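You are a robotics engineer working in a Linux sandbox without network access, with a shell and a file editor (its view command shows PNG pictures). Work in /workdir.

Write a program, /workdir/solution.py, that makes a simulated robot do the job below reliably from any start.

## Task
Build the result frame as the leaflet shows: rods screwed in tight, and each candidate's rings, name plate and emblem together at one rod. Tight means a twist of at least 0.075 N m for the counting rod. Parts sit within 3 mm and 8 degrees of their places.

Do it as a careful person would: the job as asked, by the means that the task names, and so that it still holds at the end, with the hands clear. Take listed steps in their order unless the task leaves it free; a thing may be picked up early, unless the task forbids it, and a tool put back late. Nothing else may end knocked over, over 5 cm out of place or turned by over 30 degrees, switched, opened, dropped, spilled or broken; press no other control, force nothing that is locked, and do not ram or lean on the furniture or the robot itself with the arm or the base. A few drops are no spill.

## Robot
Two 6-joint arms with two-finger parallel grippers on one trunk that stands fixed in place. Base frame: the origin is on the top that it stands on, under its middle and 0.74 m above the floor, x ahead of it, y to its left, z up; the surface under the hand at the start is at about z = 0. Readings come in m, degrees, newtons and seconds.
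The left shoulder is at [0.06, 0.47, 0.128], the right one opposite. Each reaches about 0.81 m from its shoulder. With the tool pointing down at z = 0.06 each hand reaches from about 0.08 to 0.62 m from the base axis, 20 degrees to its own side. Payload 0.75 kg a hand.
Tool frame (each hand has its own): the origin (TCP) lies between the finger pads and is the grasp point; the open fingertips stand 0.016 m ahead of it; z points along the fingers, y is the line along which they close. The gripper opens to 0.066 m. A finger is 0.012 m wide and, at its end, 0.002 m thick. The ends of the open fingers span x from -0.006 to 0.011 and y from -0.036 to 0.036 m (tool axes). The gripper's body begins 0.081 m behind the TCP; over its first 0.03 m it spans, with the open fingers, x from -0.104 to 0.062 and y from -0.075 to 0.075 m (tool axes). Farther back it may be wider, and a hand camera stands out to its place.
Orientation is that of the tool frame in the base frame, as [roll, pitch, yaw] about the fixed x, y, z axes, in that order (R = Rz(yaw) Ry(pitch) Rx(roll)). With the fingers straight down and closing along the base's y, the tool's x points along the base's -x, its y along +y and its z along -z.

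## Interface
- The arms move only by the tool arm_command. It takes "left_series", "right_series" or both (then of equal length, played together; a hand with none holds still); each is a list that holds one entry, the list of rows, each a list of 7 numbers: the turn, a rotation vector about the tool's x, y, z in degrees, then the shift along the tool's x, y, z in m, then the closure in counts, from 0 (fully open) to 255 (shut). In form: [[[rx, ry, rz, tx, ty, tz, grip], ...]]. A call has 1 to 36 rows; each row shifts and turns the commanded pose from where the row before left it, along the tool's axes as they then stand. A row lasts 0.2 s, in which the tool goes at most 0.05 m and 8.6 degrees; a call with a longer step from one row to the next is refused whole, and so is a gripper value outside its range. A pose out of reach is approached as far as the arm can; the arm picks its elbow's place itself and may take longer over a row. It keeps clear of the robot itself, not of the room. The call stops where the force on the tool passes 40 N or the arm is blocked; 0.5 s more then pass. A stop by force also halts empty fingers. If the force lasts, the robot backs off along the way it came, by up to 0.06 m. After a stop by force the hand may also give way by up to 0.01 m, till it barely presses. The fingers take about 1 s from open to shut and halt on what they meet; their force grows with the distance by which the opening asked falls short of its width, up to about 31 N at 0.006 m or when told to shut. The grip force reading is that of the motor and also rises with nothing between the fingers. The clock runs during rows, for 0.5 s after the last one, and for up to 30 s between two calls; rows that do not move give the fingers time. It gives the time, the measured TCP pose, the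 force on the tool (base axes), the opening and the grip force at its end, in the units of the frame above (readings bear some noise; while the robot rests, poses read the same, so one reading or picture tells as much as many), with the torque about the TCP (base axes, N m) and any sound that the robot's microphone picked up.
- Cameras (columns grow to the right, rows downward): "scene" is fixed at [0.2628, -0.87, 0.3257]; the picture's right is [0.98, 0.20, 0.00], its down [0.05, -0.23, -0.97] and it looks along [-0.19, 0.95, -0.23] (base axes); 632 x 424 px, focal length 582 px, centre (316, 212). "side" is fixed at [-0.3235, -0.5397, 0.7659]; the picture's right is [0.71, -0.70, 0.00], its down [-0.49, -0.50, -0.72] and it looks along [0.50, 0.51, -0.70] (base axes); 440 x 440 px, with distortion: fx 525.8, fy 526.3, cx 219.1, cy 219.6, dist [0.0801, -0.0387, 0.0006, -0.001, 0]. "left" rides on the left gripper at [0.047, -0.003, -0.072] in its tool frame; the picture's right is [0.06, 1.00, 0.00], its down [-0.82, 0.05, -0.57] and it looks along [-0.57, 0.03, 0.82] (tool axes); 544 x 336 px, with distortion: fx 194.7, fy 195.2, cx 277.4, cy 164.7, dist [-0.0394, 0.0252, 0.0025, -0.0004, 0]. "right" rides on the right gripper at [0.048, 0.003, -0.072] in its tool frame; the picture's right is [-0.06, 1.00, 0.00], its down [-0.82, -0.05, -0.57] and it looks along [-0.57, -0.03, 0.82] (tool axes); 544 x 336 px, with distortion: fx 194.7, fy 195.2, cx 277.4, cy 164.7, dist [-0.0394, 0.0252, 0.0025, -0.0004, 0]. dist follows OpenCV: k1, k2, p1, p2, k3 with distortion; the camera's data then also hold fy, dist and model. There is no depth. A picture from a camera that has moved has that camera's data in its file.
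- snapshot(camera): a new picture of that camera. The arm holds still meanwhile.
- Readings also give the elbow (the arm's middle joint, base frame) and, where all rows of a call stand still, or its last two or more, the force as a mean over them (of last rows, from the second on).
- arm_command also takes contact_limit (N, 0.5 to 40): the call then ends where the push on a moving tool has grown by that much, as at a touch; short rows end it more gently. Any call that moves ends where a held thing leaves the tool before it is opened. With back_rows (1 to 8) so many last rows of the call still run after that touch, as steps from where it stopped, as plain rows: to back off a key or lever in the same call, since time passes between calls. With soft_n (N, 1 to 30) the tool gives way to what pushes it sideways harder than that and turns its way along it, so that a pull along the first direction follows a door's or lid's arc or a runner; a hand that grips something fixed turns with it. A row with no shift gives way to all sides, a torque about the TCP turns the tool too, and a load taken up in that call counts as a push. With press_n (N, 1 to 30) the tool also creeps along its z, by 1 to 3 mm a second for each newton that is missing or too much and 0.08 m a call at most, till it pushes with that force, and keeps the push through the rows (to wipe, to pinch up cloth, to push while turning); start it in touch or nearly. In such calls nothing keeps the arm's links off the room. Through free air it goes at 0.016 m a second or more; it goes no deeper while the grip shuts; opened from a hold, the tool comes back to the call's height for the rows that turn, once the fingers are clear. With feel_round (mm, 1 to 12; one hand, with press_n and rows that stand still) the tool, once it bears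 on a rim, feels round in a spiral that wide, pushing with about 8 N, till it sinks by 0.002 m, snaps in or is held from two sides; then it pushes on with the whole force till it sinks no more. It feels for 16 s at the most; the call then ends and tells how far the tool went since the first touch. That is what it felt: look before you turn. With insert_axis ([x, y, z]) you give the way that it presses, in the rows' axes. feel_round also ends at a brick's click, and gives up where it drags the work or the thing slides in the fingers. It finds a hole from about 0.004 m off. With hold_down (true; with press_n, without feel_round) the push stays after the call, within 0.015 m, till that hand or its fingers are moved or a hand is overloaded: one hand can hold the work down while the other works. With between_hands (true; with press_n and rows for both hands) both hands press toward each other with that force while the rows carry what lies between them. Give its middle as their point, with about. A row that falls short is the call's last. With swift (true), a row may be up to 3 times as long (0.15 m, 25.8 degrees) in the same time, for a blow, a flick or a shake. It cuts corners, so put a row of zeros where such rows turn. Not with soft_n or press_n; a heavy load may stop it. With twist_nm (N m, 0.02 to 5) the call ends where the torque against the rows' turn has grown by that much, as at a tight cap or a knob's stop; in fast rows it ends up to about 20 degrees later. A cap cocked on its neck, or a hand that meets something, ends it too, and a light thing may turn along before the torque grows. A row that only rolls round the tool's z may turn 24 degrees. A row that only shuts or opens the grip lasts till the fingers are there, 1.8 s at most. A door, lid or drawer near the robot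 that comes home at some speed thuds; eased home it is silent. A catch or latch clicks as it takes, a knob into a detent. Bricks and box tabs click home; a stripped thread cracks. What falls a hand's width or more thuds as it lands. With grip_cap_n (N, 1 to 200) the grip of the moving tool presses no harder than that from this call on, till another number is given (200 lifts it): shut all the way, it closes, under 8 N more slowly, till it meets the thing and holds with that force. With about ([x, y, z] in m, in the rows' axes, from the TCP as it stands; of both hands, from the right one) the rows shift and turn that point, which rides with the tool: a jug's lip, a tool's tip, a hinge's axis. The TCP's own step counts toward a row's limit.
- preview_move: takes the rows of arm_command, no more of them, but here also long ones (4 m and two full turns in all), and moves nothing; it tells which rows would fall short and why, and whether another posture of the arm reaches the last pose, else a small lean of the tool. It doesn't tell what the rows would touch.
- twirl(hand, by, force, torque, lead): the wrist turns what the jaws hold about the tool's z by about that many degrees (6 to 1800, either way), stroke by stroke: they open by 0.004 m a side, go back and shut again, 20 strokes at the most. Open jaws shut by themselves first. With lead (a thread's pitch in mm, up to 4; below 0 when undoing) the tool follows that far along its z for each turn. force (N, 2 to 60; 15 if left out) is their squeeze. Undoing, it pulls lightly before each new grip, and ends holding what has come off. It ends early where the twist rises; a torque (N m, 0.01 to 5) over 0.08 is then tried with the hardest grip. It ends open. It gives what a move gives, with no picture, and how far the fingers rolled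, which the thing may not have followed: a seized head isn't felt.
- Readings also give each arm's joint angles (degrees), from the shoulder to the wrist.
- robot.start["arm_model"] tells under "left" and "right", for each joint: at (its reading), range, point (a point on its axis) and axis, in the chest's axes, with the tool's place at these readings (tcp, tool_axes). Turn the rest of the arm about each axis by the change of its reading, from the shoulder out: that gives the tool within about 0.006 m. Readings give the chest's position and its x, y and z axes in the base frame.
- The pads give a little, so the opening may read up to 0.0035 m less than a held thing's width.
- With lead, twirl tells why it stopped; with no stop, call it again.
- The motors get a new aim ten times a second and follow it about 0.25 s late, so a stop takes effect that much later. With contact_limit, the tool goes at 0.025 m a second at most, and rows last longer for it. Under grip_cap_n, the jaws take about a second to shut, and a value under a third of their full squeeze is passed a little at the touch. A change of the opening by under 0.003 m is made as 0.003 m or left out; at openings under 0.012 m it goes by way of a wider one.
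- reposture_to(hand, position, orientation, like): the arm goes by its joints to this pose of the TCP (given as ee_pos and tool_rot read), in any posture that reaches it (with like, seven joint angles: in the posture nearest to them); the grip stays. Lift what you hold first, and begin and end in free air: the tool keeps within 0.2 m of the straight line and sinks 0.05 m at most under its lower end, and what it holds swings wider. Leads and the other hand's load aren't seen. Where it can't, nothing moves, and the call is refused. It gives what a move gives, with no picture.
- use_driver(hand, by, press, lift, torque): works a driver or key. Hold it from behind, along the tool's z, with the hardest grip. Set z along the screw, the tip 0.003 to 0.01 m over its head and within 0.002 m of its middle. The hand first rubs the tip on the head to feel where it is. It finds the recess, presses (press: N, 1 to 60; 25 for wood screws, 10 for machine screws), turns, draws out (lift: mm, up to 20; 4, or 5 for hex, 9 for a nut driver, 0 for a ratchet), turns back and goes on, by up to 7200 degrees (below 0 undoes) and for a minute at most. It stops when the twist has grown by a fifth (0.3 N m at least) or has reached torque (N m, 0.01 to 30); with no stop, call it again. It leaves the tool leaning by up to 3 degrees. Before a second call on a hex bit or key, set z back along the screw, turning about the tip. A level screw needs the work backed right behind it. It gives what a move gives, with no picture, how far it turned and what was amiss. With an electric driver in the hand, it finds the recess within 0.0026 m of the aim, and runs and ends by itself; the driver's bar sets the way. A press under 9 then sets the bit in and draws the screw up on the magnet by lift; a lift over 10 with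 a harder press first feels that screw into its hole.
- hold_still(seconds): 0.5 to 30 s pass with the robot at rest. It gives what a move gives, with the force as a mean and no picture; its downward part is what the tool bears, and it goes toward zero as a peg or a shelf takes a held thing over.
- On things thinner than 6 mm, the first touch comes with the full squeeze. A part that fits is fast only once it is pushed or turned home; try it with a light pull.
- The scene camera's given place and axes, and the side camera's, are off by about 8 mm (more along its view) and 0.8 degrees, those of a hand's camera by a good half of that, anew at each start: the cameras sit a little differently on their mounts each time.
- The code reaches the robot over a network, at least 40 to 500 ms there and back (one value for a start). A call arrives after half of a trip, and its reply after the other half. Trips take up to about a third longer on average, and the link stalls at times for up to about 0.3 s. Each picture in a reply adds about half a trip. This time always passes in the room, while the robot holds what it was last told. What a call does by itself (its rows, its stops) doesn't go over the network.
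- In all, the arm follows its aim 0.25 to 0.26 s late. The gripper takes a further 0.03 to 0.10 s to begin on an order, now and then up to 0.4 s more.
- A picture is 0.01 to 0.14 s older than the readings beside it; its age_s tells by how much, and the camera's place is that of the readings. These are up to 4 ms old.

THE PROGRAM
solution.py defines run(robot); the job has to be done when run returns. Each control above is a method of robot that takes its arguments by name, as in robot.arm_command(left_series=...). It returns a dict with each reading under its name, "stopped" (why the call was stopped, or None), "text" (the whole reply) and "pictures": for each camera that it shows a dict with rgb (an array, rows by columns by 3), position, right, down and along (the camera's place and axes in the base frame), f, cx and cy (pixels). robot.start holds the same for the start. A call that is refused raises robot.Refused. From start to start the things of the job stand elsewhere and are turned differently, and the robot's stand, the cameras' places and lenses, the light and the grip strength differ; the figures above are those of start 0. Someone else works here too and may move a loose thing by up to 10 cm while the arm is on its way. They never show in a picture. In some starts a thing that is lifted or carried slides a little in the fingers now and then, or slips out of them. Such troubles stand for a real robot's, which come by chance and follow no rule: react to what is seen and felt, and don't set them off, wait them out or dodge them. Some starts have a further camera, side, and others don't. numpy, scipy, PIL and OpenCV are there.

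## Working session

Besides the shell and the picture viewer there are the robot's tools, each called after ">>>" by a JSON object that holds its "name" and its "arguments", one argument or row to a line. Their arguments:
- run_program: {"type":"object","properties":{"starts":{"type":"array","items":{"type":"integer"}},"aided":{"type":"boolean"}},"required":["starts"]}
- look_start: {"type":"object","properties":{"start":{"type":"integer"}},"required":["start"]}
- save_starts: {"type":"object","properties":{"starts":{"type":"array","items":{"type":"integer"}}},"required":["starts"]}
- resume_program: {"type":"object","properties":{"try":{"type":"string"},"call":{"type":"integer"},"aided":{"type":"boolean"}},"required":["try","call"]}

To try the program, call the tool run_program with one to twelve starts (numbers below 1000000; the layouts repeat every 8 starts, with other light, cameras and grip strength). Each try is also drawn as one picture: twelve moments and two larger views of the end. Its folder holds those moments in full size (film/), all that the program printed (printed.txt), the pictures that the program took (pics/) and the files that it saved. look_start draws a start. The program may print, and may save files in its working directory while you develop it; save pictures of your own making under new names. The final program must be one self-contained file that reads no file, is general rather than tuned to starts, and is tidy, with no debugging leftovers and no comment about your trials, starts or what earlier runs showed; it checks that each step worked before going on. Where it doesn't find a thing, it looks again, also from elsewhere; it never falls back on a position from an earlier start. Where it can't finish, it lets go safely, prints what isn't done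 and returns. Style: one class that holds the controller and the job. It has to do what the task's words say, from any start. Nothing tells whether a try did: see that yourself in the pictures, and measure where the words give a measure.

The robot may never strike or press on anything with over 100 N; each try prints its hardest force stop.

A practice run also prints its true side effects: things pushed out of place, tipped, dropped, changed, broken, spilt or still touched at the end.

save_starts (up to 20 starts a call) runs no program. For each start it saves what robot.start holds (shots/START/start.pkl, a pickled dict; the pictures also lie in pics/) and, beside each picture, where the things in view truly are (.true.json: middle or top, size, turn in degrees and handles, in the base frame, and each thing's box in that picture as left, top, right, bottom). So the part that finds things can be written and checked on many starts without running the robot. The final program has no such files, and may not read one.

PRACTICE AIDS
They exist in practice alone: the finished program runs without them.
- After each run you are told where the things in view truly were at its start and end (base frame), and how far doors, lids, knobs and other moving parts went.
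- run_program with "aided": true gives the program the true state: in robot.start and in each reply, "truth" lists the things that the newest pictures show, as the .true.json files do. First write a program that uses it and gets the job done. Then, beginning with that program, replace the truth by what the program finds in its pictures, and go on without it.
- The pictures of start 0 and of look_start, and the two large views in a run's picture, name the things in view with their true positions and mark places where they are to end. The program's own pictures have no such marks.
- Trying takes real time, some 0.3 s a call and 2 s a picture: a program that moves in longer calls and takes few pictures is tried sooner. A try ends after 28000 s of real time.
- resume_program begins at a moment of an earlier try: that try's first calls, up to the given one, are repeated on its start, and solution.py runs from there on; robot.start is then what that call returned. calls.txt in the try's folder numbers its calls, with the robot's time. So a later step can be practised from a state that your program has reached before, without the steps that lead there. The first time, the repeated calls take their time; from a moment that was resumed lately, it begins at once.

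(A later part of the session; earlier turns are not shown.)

>>> {"name": "run_program", "arguments": {
  "starts": [30,31,32,33,34,35,36,37,45,53]
}}

```text
start 30: the program ran to its end; ended at 1484 s after 1272 calls; force stops 0; side effects: none; picture: runs/023_start30/film.png
truly, at the start (base frame, m): frame base middle [0.149, 0.046, 0.019], turned -90.0 degrees; vote ring middle [0.267, 0.205, 0.008], turned -91.0 degrees; vote ring middle [0.27, 0.277, 0.008], turned -64.0 degrees; vote ring middle [0.348, 0.369, 0.008], turned -122.0 degrees; vote ring middle [0.251, 0.48, 0.008], turned -118.0 degrees; vote ring middle [0.185, 0.226, 0.008], turned -91.0 degrees; name plate middle [0.01, -0.095, 0.015], turned -94.0 degrees; star emblem middle [0.187, -0.183, 0.032], turned -99.0 degrees; vote ring middle [0.176, 0.305, 0.008], turned -99.0 degrees; vote ring middle [0.226, 0.396, 0.008], turned -82.0 degrees; vote ring middle [0.037, 0.172, 0.008], turned -79.0 degrees; name plate middle [0.079, -0.153, 0.015], turned -127.0 degrees; tree emblem middle [0.035, -0.256, 0.031], turned -97.0 degrees; vote ring middle [-0.001, 0.289, 0.008], turned -76.0 degrees; vote ring middle [0.078, 0.24, 0.008], turned -112.0 degrees; name plate middle [0.195, -0.412, 0.015], turned -93.0 degrees
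truly, at the end (base frame, m): frame base middle [0.143, 0.052, 0.019], turned -90.0 degrees; vote ring middle [0.164, 0.136, 0.054], turned -119.0 degrees; vote ring middle [0.163, 0.136, 0.07], turned -93.0 degrees; vote ring middle [0.164, 0.137, 0.086], turned -168.0 degrees; vote ring middle [0.164, 0.137, 0.102], turned 173.0 degrees; vote ring middle [0.164, 0.136, 0.038], turned -97.0 degrees; name plate middle [0.11, 0.137, 0.045], turned -91.0 degrees; star emblem middle [0.164, 0.137, 0.175], turned -91.0 degrees; vote ring middle [0.163, 0.052, 0.038], turned -111.0 degrees; vote ring middle [0.164, 0.051, 0.07], turned -137.0 degrees; vote ring middle [0.164, 0.052, 0.054], turned -55.0 degrees; name plate middle [0.11, 0.052, 0.045], turned -90.0 degrees; tree emblem middle [0.164, 0.052, 0.174], turned -90.0 degrees; vote ring middle [0.163, -0.034, 0.054], turned -92.0 degrees; vote ring middle [0.163, -0.034, 0.038], turned -90.0 degrees; name plate middle [0.109, -0.033, 0.045], turned -90.0 degrees
The result frame is built.

start 31: the program ran to its end; ended at 1572 s after 1240 calls; force stops 0; side effects: none; picture: runs/023_start31/film.png
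truly, at the start (base frame, m): frame base middle [0.135, -0.01, 0.019], turned -82.0 degrees; vote ring middle [0.338, 0.166, 0.008], turned -96.0 degrees; vote ring middle [0.33, 0.26, 0.008], turned -102.0 degrees; vote ring middle [0.274, 0.33, 0.008], turned -75.0 degrees; vote ring middle [0.21, 0.423, 0.008], turned -130.0 degrees; vote ring middle [0.264, 0.188, 0.008], turned -76.0 degrees; name plate middle [0.002, -0.134, 0.015], turned -101.0 degrees; star emblem middle [0.159, -0.232, 0.032], turned -66.0 degrees; vote ring middle [0.241, 0.257, 0.008], turned -100.0 degrees; vote ring middle [0.206, 0.339, 0.008], turned -100.0 degrees; vote ring middle [-0.013, 0.113, 0.008], turned -111.0 degrees; name plate middle [0.096, -0.271, 0.015], turned -123.0 degrees; tree emblem middle [0.182, -0.357, 0.031], turned -129.0 degrees; vote ring middle [0.177, 0.215, 0.008], turned -96.0 degrees; vote ring middle [0.088, 0.2, 0.008], turned -76.0 degrees; name plate middle [-0.005, -0.278, 0.015], turned -128.0 degrees
truly, at the end (base frame, m): frame base middle [0.136, -0.011, 0.019], turned -84.0 degrees; vote ring middle [0.148, 0.075, 0.07], turned -126.0 degrees; vote ring middle [0.148, 0.075, 0.054], turned -138.0 degrees; vote ring middle [0.147, 0.075, 0.102], turned -123.0 degrees; vote ring middle [0.148, 0.075, 0.086], turned 173.0 degrees; vote ring middle [0.147, 0.074, 0.038], turned -103.0 degrees; name plate middle [0.094, 0.07, 0.045], turned -85.0 degrees; star emblem middle [0.147, 0.076, 0.175], turned -85.0 degrees; vote ring middle [0.155, -0.009, 0.038], turned -99.0 degrees; vote ring middle [0.155, -0.01, 0.054], turned -141.0 degrees; vote ring middle [0.155, -0.01, 0.07], turned -85.0 degrees; name plate middle [0.101, -0.015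, 0.045], turned 95.0 degrees; tree emblem middle [0.156, -0.009, 0.174], turned -84.0 degrees; vote ring middle [0.164, -0.095, 0.038], turned -123.0 degrees; vote ring middle [0.164, -0.094, 0.054], turned 24.0 degrees; name plate middle [0.11, -0.099, 0.045], turned -85.0 degrees
The result frame is built.

start 32: the program ran to its end; ended at 1752 s after 1300 calls; force stops 0; side effects: none; picture: runs/023_start32/film.png
truly, at the start (base frame, m): frame base middle [0.18, 0.013, 0.019], turned -89.0 degrees; vote ring middle [0.306, 0.227, 0.008], turned -76.0 degrees; vote ring middle [0.306, 0.299, 0.008], turned -100.0 degrees; vote ring middle [0.26, 0.369, 0.008], turned -105.0 degrees; vote ring middle [0.313, 0.455, 0.008], turned -73.0 degrees; vote ring middle [0.061, 0.147, 0.008], turned -91.0 degrees; name plate middle [-0.007, -0.097, 0.015], turned -74.0 degrees; star emblem middle [0.154, -0.224, 0.032], turned -78.0 degrees; vote ring middle [0.187, 0.228, 0.008], turned -57.0 degrees; vote ring middle [0.173, 0.385, 0.008], turned -88.0 degrees; vote ring middle [0.019, 0.228, 0.008], turned -87.0 degrees; name plate middle [0.025, -0.231, 0.015], turned -56.0 degrees; tree emblem middle [0.087, -0.261, 0.031], turned -91.0 degrees; vote ring middle [0.026, 0.294, 0.008], turned -114.0 degrees; vote ring middle [0.108, 0.31, 0.008], turned -80.0 degrees; name plate middle [0.094, -0.331, 0.015], turned -73.0 degrees
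truly, at the end (base frame, m): frame base middle [0.174, 0.02, 0.019], turned -88.0 degrees; vote ring middle [0.191, 0.105, 0.038], turned -93.0 degrees; vote ring middle [0.192, 0.105, 0.07], turned -117.0 degrees; vote ring middle [0.192, 0.106, 0.102], turned -149.0 degrees; vote ring middle [0.192, 0.106, 0.086], turned -143.0 degrees; vote ring middle [0.192, 0.106, 0.054], turned -80.0 degrees; name plate middle [0.138, 0.104, 0.045], turned -88.0 degrees; star emblem middle [0.192, 0.105, 0.175], turned -88.0 degrees; vote ring middle [0.194, 0.021, 0.038], turned -44.0 degrees; vote ring middle [0.195, 0.021, 0.07], turned -68.0 degrees; vote ring middle [0.194, 0.022, 0.054], turned -68.0 degrees; name plate middle [0.14, 0.019, 0.045], turned -88.0 degrees; tree emblem middle [0.194, 0.021, 0.174], turned -88.0 degrees; vote ring middle [0.196, -0.064, 0.054], turned -11.0 degrees; vote ring middle [0.197, -0.065, 0.038], turned -5.0 degrees; name plate middle [0.143, -0.065, 0.045], turned -88.0 degrees
The result frame is built.

start 33: the program ran to its end; ended at 1475 s after 1261 calls; force stops 0; side effects: none; picture: runs/023_start33/film.png
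truly, at the start (base frame, m): frame base middle [0.188, 0.006, 0.019], turned -92.0 degrees; vote ring middle [0.296, 0.204, 0.008], turned -92.0 degrees; vote ring middle [0.284, 0.27, 0.008], turned -74.0 degrees; vote ring middle [0.284, 0.378, 0.008], turned -72.0 degrees; vote ring middle [0.361, 0.425, 0.008], turned -123.0 degrees; vote ring middle [0.213, 0.198, 0.008], turned -102.0 degrees; name plate middle [0.086, -0.166, 0.015], turned -86.0 degrees; star emblem middle [0.182, -0.208, 0.032], turned -78.0 degrees; vote ring middle [0.173, 0.293, 0.008], turned -83.0 degrees; vote ring middle [0.211, 0.386, 0.008], turned -104.0 degrees; vote ring middle [0.077, 0.155, 0.008], turned -89.0 degrees; name plate middle [-0.018, -0.236, 0.015], turned -66.0 degrees; tree emblem middle [0.059, -0.264, 0.031], turned -77.0 degrees; vote ring middle [0.097, 0.231, 0.008], turned -71.0 degrees; vote ring middle [0.01, 0.3, 0.008], turned -123.0 degrees; name plate middle [-0.035, -0.312, 0.015], turned -89.0 degrees
truly, at the end (base frame, m): frame base middle [0.183, 0.008, 0.019], turned -93.0 degrees; vote ring middle [0.208, 0.091, 0.054], turned -119.0 degrees; vote ring middle [0.208, 0.092, 0.07], turned -94.0 degrees; vote ring middle [0.208, 0.092, 0.086], turned -106.0 degrees; vote ring middle [0.207, 0.093, 0.102], turned 177.0 degrees; vote ring middle [0.208, 0.091, 0.038], turned -114.0 degrees; name plate middle [0.154, 0.095, 0.045], turned -93.0 degrees; star emblem middle [0.208, 0.093, 0.175], turned -94.0 degrees; vote ring middle [0.204, 0.007, 0.054], turned -107.0 degrees; vote ring middle [0.203, 0.007, 0.07], turned -148.0 degrees; vote ring middle [0.203, 0.007, 0.038], turned -44.0 degrees; name plate middle [0.15, 0.01, 0.045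], turned -93.0 degrees; tree emblem middle [0.203, 0.008, 0.174], turned -93.0 degrees; vote ring middle [0.199, -0.077, 0.038], turned 12.0 degrees; vote ring middle [0.199, -0.078, 0.054], turned -21.0 degrees; name plate middle [0.145, -0.075, 0.045], turned -93.0 degrees
The result frame is built.

start 34: the program ran to its end; ended at 1606 s after 1307 calls; force stops 0; side effects: none; picture: runs/023_start34/film.png
truly, at the start (base frame, m): frame base middle [0.128, 0.036, 0.019], turned -95.0 degrees; vote ring middle [0.275, 0.158, 0.008], turned -98.0 degrees; vote ring middle [0.256, 0.268, 0.008], turned -101.0 degrees; vote ring middle [0.261, 0.377, 0.008], turned -76.0 degrees; vote ring middle [0.223, 0.486, 0.008], turned -125.0 degrees; vote ring middle [0.182, 0.236, 0.008], turned -86.0 degrees; name plate middle [0.112, -0.159, 0.015], turned -113.0 degrees; star emblem middle [0.169, -0.166, 0.032], turned -100.0 degrees; vote ring middle [0.19, 0.3, 0.008], turned -86.0 degrees; vote ring middle [0.181, 0.373, 0.008], turned -78.0 degrees; vote ring middle [0.11, 0.227, 0.008], turned -85.0 degrees; name plate middle [-0.012, -0.176, 0.015], turned -95.0 degrees; tree emblem middle [0.162, -0.27, 0.031], turned -88.0 degrees; vote ring middle [0.083, 0.303, 0.008], turned -84.0 degrees; vote ring middle [0.014, 0.252, 0.008], turned -104.0 degrees; name plate middle [0.006, -0.339, 0.015], turned -51.0 degrees
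truly, at the end (base frame, m): frame base middle [0.132, 0.04, 0.019], turned -95.0 degrees; vote ring middle [0.159, 0.123, 0.038], turned -126.0 degrees; vote ring middle [0.161, 0.123, 0.07], turned -127.0 degrees; vote ring middle [0.161, 0.123, 0.102], turned -124.0 degrees; vote ring middle [0.161, 0.123, 0.086], turned 144.0 degrees; vote ring middle [0.161, 0.123, 0.054], turned -97.0 degrees; name plate middle [0.106, 0.128, 0.045], turned -96.0 degrees; star emblem middle [0.16, 0.122, 0.175], turned -95.0 degrees; vote ring middle [0.153, 0.038, 0.038], turned -97.0 degrees; vote ring middle [0.153, 0.039, 0.07], turned -113.0 degrees; vote ring middle [0.153, 0.038, 0.054], turned -82.0 degrees; name plate middle [0.098, 0.043, 0.045], turned -95.0 degrees; tree emblem middle [0.152, 0.038, 0.174], turned -95.0 degrees; vote ring middle [0.145, -0.046, 0.038], turned -132.0 degrees; vote ring middle [0.145, -0.046, 0.054], turned -80.0 degrees; name plate middle [0.091, -0.041, 0.045], turned 85.0 degrees
The result frame is built.

start 35: the program ran to its end; ended at 1570 s after 1259 calls; force stops 0; side effects: none; picture: runs/023_start35/film.png
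truly, at the start (base frame, m): frame base middle [0.151, 0.031, 0.019], turned -83.0 degrees; vote ring middle [0.273, 0.214, 0.008], turned -107.0 degrees; vote ring middle [0.303, 0.297, 0.008], turned -77.0 degrees; vote ring middle [0.319, 0.367, 0.008], turned -86.0 degrees; vote ring middle [0.259, 0.473, 0.008], turned -100.0 degrees; vote ring middle [0.176, 0.217, 0.008], turned -80.0 degrees; name plate middle [0.04, -0.189, 0.015], turned -126.0 degrees; star emblem middle [0.106, -0.205, 0.032], turned -103.0 degrees; vote ring middle [0.225, 0.295, 0.008], turned -118.0 degrees; vote ring middle [0.03, 0.092, 0.008], turned -55.0 degrees; name plate middle [0.051, -0.282, 0.015], turned -53.0 degrees; tree emblem middle [0.16, -0.25, 0.031], turned -121.0 degrees; vote ring middle [-0.005, 0.171, 0.008], turned -87.0 degrees; vote ring middle [-0.001, 0.28, 0.008], turned -113.0 degrees; name plate middle [-0.011, -0.261, 0.015], turned -86.0 degrees; book emblem middle [0.167, -0.357, 0.028], turned -101.0 degrees
truly, at the end (base frame, m): frame base middle [0.151, 0.032, 0.019], turned -86.0 degrees; vote ring middle [0.165, 0.117, 0.038], turned -128.0 degrees; vote ring middle [0.164, 0.119, 0.086], turned -115.0 degrees; vote ring middle [0.164, 0.118, 0.07], turned -142.0 degrees; vote ring middle [0.165, 0.118, 0.102], turned -177.0 degrees; vote ring middle [0.164, 0.119, 0.054], turned -85.0 degrees; name plate middle [0.111, 0.114, 0.045], turned -86.0 degrees; star emblem middle [0.164, 0.119, 0.175], turned -86.0 degrees; vote ring middle [0.171, 0.034, 0.038], turned 172.0 degrees; vote ring middle [0.171, 0.034, 0.07], turned -124.0 degrees; vote ring middle [0.171, 0.034, 0.054], turned -3.0 degrees; name plate middle [0.116, 0.029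, 0.045], turned -86.0 degrees; tree emblem middle [0.171, 0.034, 0.174], turned -86.0 degrees; vote ring middle [0.177, -0.051, 0.038], turned -52.0 degrees; vote ring middle [0.178, -0.051, 0.054], turned -152.0 degrees; name plate middle [0.123, -0.055, 0.045], turned -86.0 degrees
The result frame is built.

start 36: the program ran to its end; ended at 1417 s after 1254 calls; force stops 0; side effects: none; picture: runs/023_start36/film.png
truly, at the start (base frame, m): frame base middle [0.143, 0.022, 0.019], turned -99.0 degrees; vote ring middle [0.25, 0.21, 0.008], turned -91.0 degrees; vote ring middle [0.254, 0.307, 0.008], turned -91.0 degrees; vote ring middle [0.254, 0.371, 0.008], turned -74.0 degrees; vote ring middle [0.35, 0.463, 0.008], turned -102.0 degrees; vote ring middle [0.178, 0.225, 0.008], turned -85.0 degrees; name plate middle [-0.002, -0.121, 0.015], turned -120.0 degrees; star emblem middle [0.21, -0.164, 0.032], turned -91.0 degrees; vote ring middle [0.188, 0.304, 0.008], turned -96.0 degrees; vote ring middle [0.18, 0.368, 0.008], turned -107.0 degrees; vote ring middle [-0.008, 0.165, 0.008], turned -74.0 degrees; name plate middle [0.045, -0.283, 0.015], turned -99.0 degrees; tree emblem middle [0.183, -0.267, 0.031], turned -101.0 degrees; vote ring middle [0.11, 0.21, 0.008], turned -81.0 degrees; vote ring middle [0.02, 0.314, 0.008], turned -115.0 degrees; name plate middle [-0.012, -0.322, 0.015], turned -96.0 degrees
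truly, at the end (base frame, m): frame base middle [0.145, 0.031, 0.019], turned -98.0 degrees; vote ring middle [0.178, 0.111, 0.038], turned -111.0 degrees; vote ring middle [0.178, 0.112, 0.07], turned -126.0 degrees; vote ring middle [0.178, 0.112, 0.102], turned -119.0 degrees; vote ring middle [0.178, 0.112, 0.086], turned -177.0 degrees; vote ring middle [0.178, 0.111, 0.054], turned -83.0 degrees; name plate middle [0.124, 0.12, 0.045], turned -99.0 degrees; star emblem middle [0.177, 0.113, 0.175], turned -99.0 degrees; vote ring middle [0.165, 0.028, 0.038], turned -117.0 degrees; vote ring middle [0.166, 0.027, 0.054], turned -64.0 degrees; vote ring middle [0.165, 0.027, 0.07], turned -50.0 degrees; name plate middle [0.111, 0.036, 0.045], turned -99.0 degrees; tree emblem middle [0.165, 0.029, 0.174], turned -99.0 degrees; vote ring middle [0.152, -0.056, 0.038], turned -54.0 degrees; vote ring middle [0.153, -0.057, 0.054], turned 149.0 degrees; name plate middle [0.099, -0.048, 0.045], turned 81.0 degrees
The result frame is built.

start 37: the program ran to its end; ended at 1480 s after 1293 calls; force stops 0; side effects: none; picture: runs/023_start37/film.png
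truly, at the start (base frame, m): frame base middle [0.147, 0.033, 0.019], turned -86.0 degrees; vote ring middle [0.332, 0.116, 0.008], turned -90.0 degrees; vote ring middle [0.281, 0.287, 0.008], turned -60.0 degrees; vote ring middle [0.312, 0.37, 0.008], turned -75.0 degrees; vote ring middle [0.202, 0.491, 0.008], turned -122.0 degrees; vote ring middle [0.18, 0.231, 0.008], turned -73.0 degrees; name plate middle [-0.008, -0.113, 0.015], turned -65.0 degrees; star emblem middle [0.179, -0.221, 0.032], turned -76.0 degrees; vote ring middle [0.185, 0.296, 0.008], turned -90.0 degrees; vote ring middle [0.171, 0.392, 0.008], turned -100.0 degrees; vote ring middle [0.048, 0.242, 0.008], turned -104.0 degrees; name plate middle [0.015, -0.218, 0.015], turned -120.0 degrees; tree emblem middle [0.119, -0.237, 0.031], turned -75.0 degrees; vote ring middle [0.114, 0.31, 0.008], turned -84.0 degrees; vote ring middle [0.001, 0.332, 0.008], turned -60.0 degrees; name plate middle [0.113, -0.325, 0.015], turned -120.0 degrees
truly, at the end (base frame, m): frame base middle [0.145, 0.046, 0.019], turned -85.0 degrees; vote ring middle [0.158, 0.132, 0.038], turned -136.0 degrees; vote ring middle [0.158, 0.132, 0.07], turned -100.0 degrees; vote ring middle [0.158, 0.131, 0.054], turned -146.0 degrees; vote ring middle [0.159, 0.132, 0.102], turned 164.0 degrees; vote ring middle [0.158, 0.132, 0.086], turned -82.0 degrees; name plate middle [0.104, 0.127, 0.045], turned -85.0 degrees; star emblem middle [0.158, 0.132, 0.175], turned -85.0 degrees; vote ring middle [0.165, 0.048, 0.054], turned -106.0 degrees; vote ring middle [0.165, 0.047, 0.07], turned -168.0 degrees; vote ring middle [0.164, 0.047, 0.038], turned -66.0 degrees; name plate middle [0.111, 0.043,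 0.045], turned -86.0 degrees; tree emblem middle [0.164, 0.047, 0.174], turned -85.0 degrees; vote ring middle [0.172, -0.038, 0.038], turned -128.0 degrees; vote ring middle [0.172, -0.038, 0.054], turned 69.0 degrees; name plate middle [0.118, -0.042, 0.045], turned -85.0 degrees
The result frame is built.

start 45: the program ran to its end; ended at 1875 s after 1263 calls; force stops 0; side effects: none; picture: runs/023_start45/film.png
truly, at the start (base frame, m): frame base middle [0.147, 0.033, 0.019], turned -86.0 degrees; vote ring middle [0.332, 0.116, 0.008], turned -90.0 degrees; vote ring middle [0.281, 0.287, 0.008], turned -60.0 degrees; vote ring middle [0.312, 0.37, 0.008], turned -75.0 degrees; vote ring middle [0.202, 0.491, 0.008], turned -122.0 degrees; vote ring middle [0.18, 0.231, 0.008], turned -73.0 degrees; name plate middle [-0.008, -0.113, 0.015], turned -65.0 degrees; star emblem middle [0.179, -0.221, 0.032], turned -76.0 degrees; vote ring middle [0.185, 0.296, 0.008], turned -90.0 degrees; vote ring middle [0.171, 0.392, 0.008], turned -100.0 degrees; vote ring middle [0.048, 0.242, 0.008], turned -104.0 degrees; name plate middle [0.015, -0.218, 0.015], turned -120.0 degrees; tree emblem middle [0.119, -0.237, 0.031], turned -75.0 degrees; vote ring middle [0.114, 0.31, 0.008], turned -84.0 degrees; vote ring middle [0.001, 0.332, 0.008], turned -60.0 degrees; name plate middle [0.113, -0.325, 0.015], turned -120.0 degrees
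truly, at the end (base frame, m): frame base middle [0.146, 0.051, 0.019], turned -83.0 degrees; vote ring middle [0.156, 0.139, 0.086], turned -112.0 degrees; vote ring middle [0.157, 0.138, 0.038], turned -88.0 degrees; vote ring middle [0.156, 0.138, 0.07], turned -124.0 degrees; vote ring middle [0.156, 0.138, 0.102], turned 160.0 degrees; vote ring middle [0.157, 0.138, 0.054], turned -72.0 degrees; name plate middle [0.102, 0.132, 0.045], turned -83.0 degrees; star emblem middle [0.155, 0.138, 0.175], turned -83.0 degrees; vote ring middle [0.167, 0.053, 0.038], turned -82.0 degrees; vote ring middle [0.167, 0.054, 0.07], turned -156.0 degrees; vote ring middle [0.167, 0.053, 0.054], turned -76.0 degrees; name plate middle [0.112, 0.047, 0.045], turned -83.0 degrees; tree emblem middle [0.166, 0.054, 0.174], turned -82.0 degrees; vote ring middle [0.177, -0.031, 0.038], turned -127.0 degrees; vote ring middle [0.176, -0.031, 0.054], turned 75.0 degrees; name plate middle [0.123, -0.037, 0.045], turned -82.0 degrees
The result frame is built.

start 53: the program ran to its end; ended at 1561 s after 1299 calls; force stops 0; side effects: none; picture: runs/023_start53/film.png
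truly, at the start (base frame, m): frame base middle [0.147, 0.033, 0.019], turned -86.0 degrees; vote ring middle [0.332, 0.116, 0.008], turned -90.0 degrees; vote ring middle [0.281, 0.287, 0.008], turned -60.0 degrees; vote ring middle [0.312, 0.37, 0.008], turned -75.0 degrees; vote ring middle [0.202, 0.491, 0.008], turned -122.0 degrees; vote ring middle [0.18, 0.231, 0.008], turned -73.0 degrees; name plate middle [-0.008, -0.113, 0.015], turned -65.0 degrees; star emblem middle [0.179, -0.221, 0.032], turned -76.0 degrees; vote ring middle [0.185, 0.296, 0.008], turned -90.0 degrees; vote ring middle [0.171, 0.392, 0.008], turned -100.0 degrees; vote ring middle [0.048, 0.242, 0.008], turned -104.0 degrees; name plate middle [0.015, -0.218, 0.015], turned -120.0 degrees; tree emblem middle [0.119, -0.237, 0.031], turned -75.0 degrees; vote ring middle [0.114, 0.31, 0.008], turned -84.0 degrees; vote ring middle [0.001, 0.332, 0.008], turned -60.0 degrees; name plate middle [0.113, -0.325, 0.015], turned -120.0 degrees
truly, at the end (base frame, m): frame base middle [0.149, 0.042, 0.019], turned -86.0 degrees; vote ring middle [0.163, 0.127, 0.038], turned -145.0 degrees; vote ring middle [0.163, 0.128, 0.07], turned -97.0 degrees; vote ring middle [0.163, 0.127, 0.054], turned -131.0 degrees; vote ring middle [0.163, 0.128, 0.102], turned 166.0 degrees; vote ring middle [0.163, 0.128, 0.086], turned -80.0 degrees; name plate middle [0.109, 0.124, 0.045], turned -86.0 degrees; star emblem middle [0.163, 0.127, 0.175], turned -86.0 degrees; vote ring middle [0.168, 0.044, 0.054], turned -100.0 degrees; vote ring middle [0.169, 0.043, 0.07], turned -107.0 degrees; vote ring middle [0.169, 0.043, 0.038], turned -70.0 degrees; name plate middle [0.115, 0.039, 0.045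], turned -86.0 degrees; tree emblem middle [0.169, 0.042, 0.174], turned -86.0 degrees; vote ring middle [0.175, -0.042, 0.038], turned -1.0 degrees; vote ring middle [0.174, -0.042, 0.054], turned 63.0 degrees; name plate middle [0.121, -0.046, 0.045], turned -86.0 degrees
The result frame is built.
```

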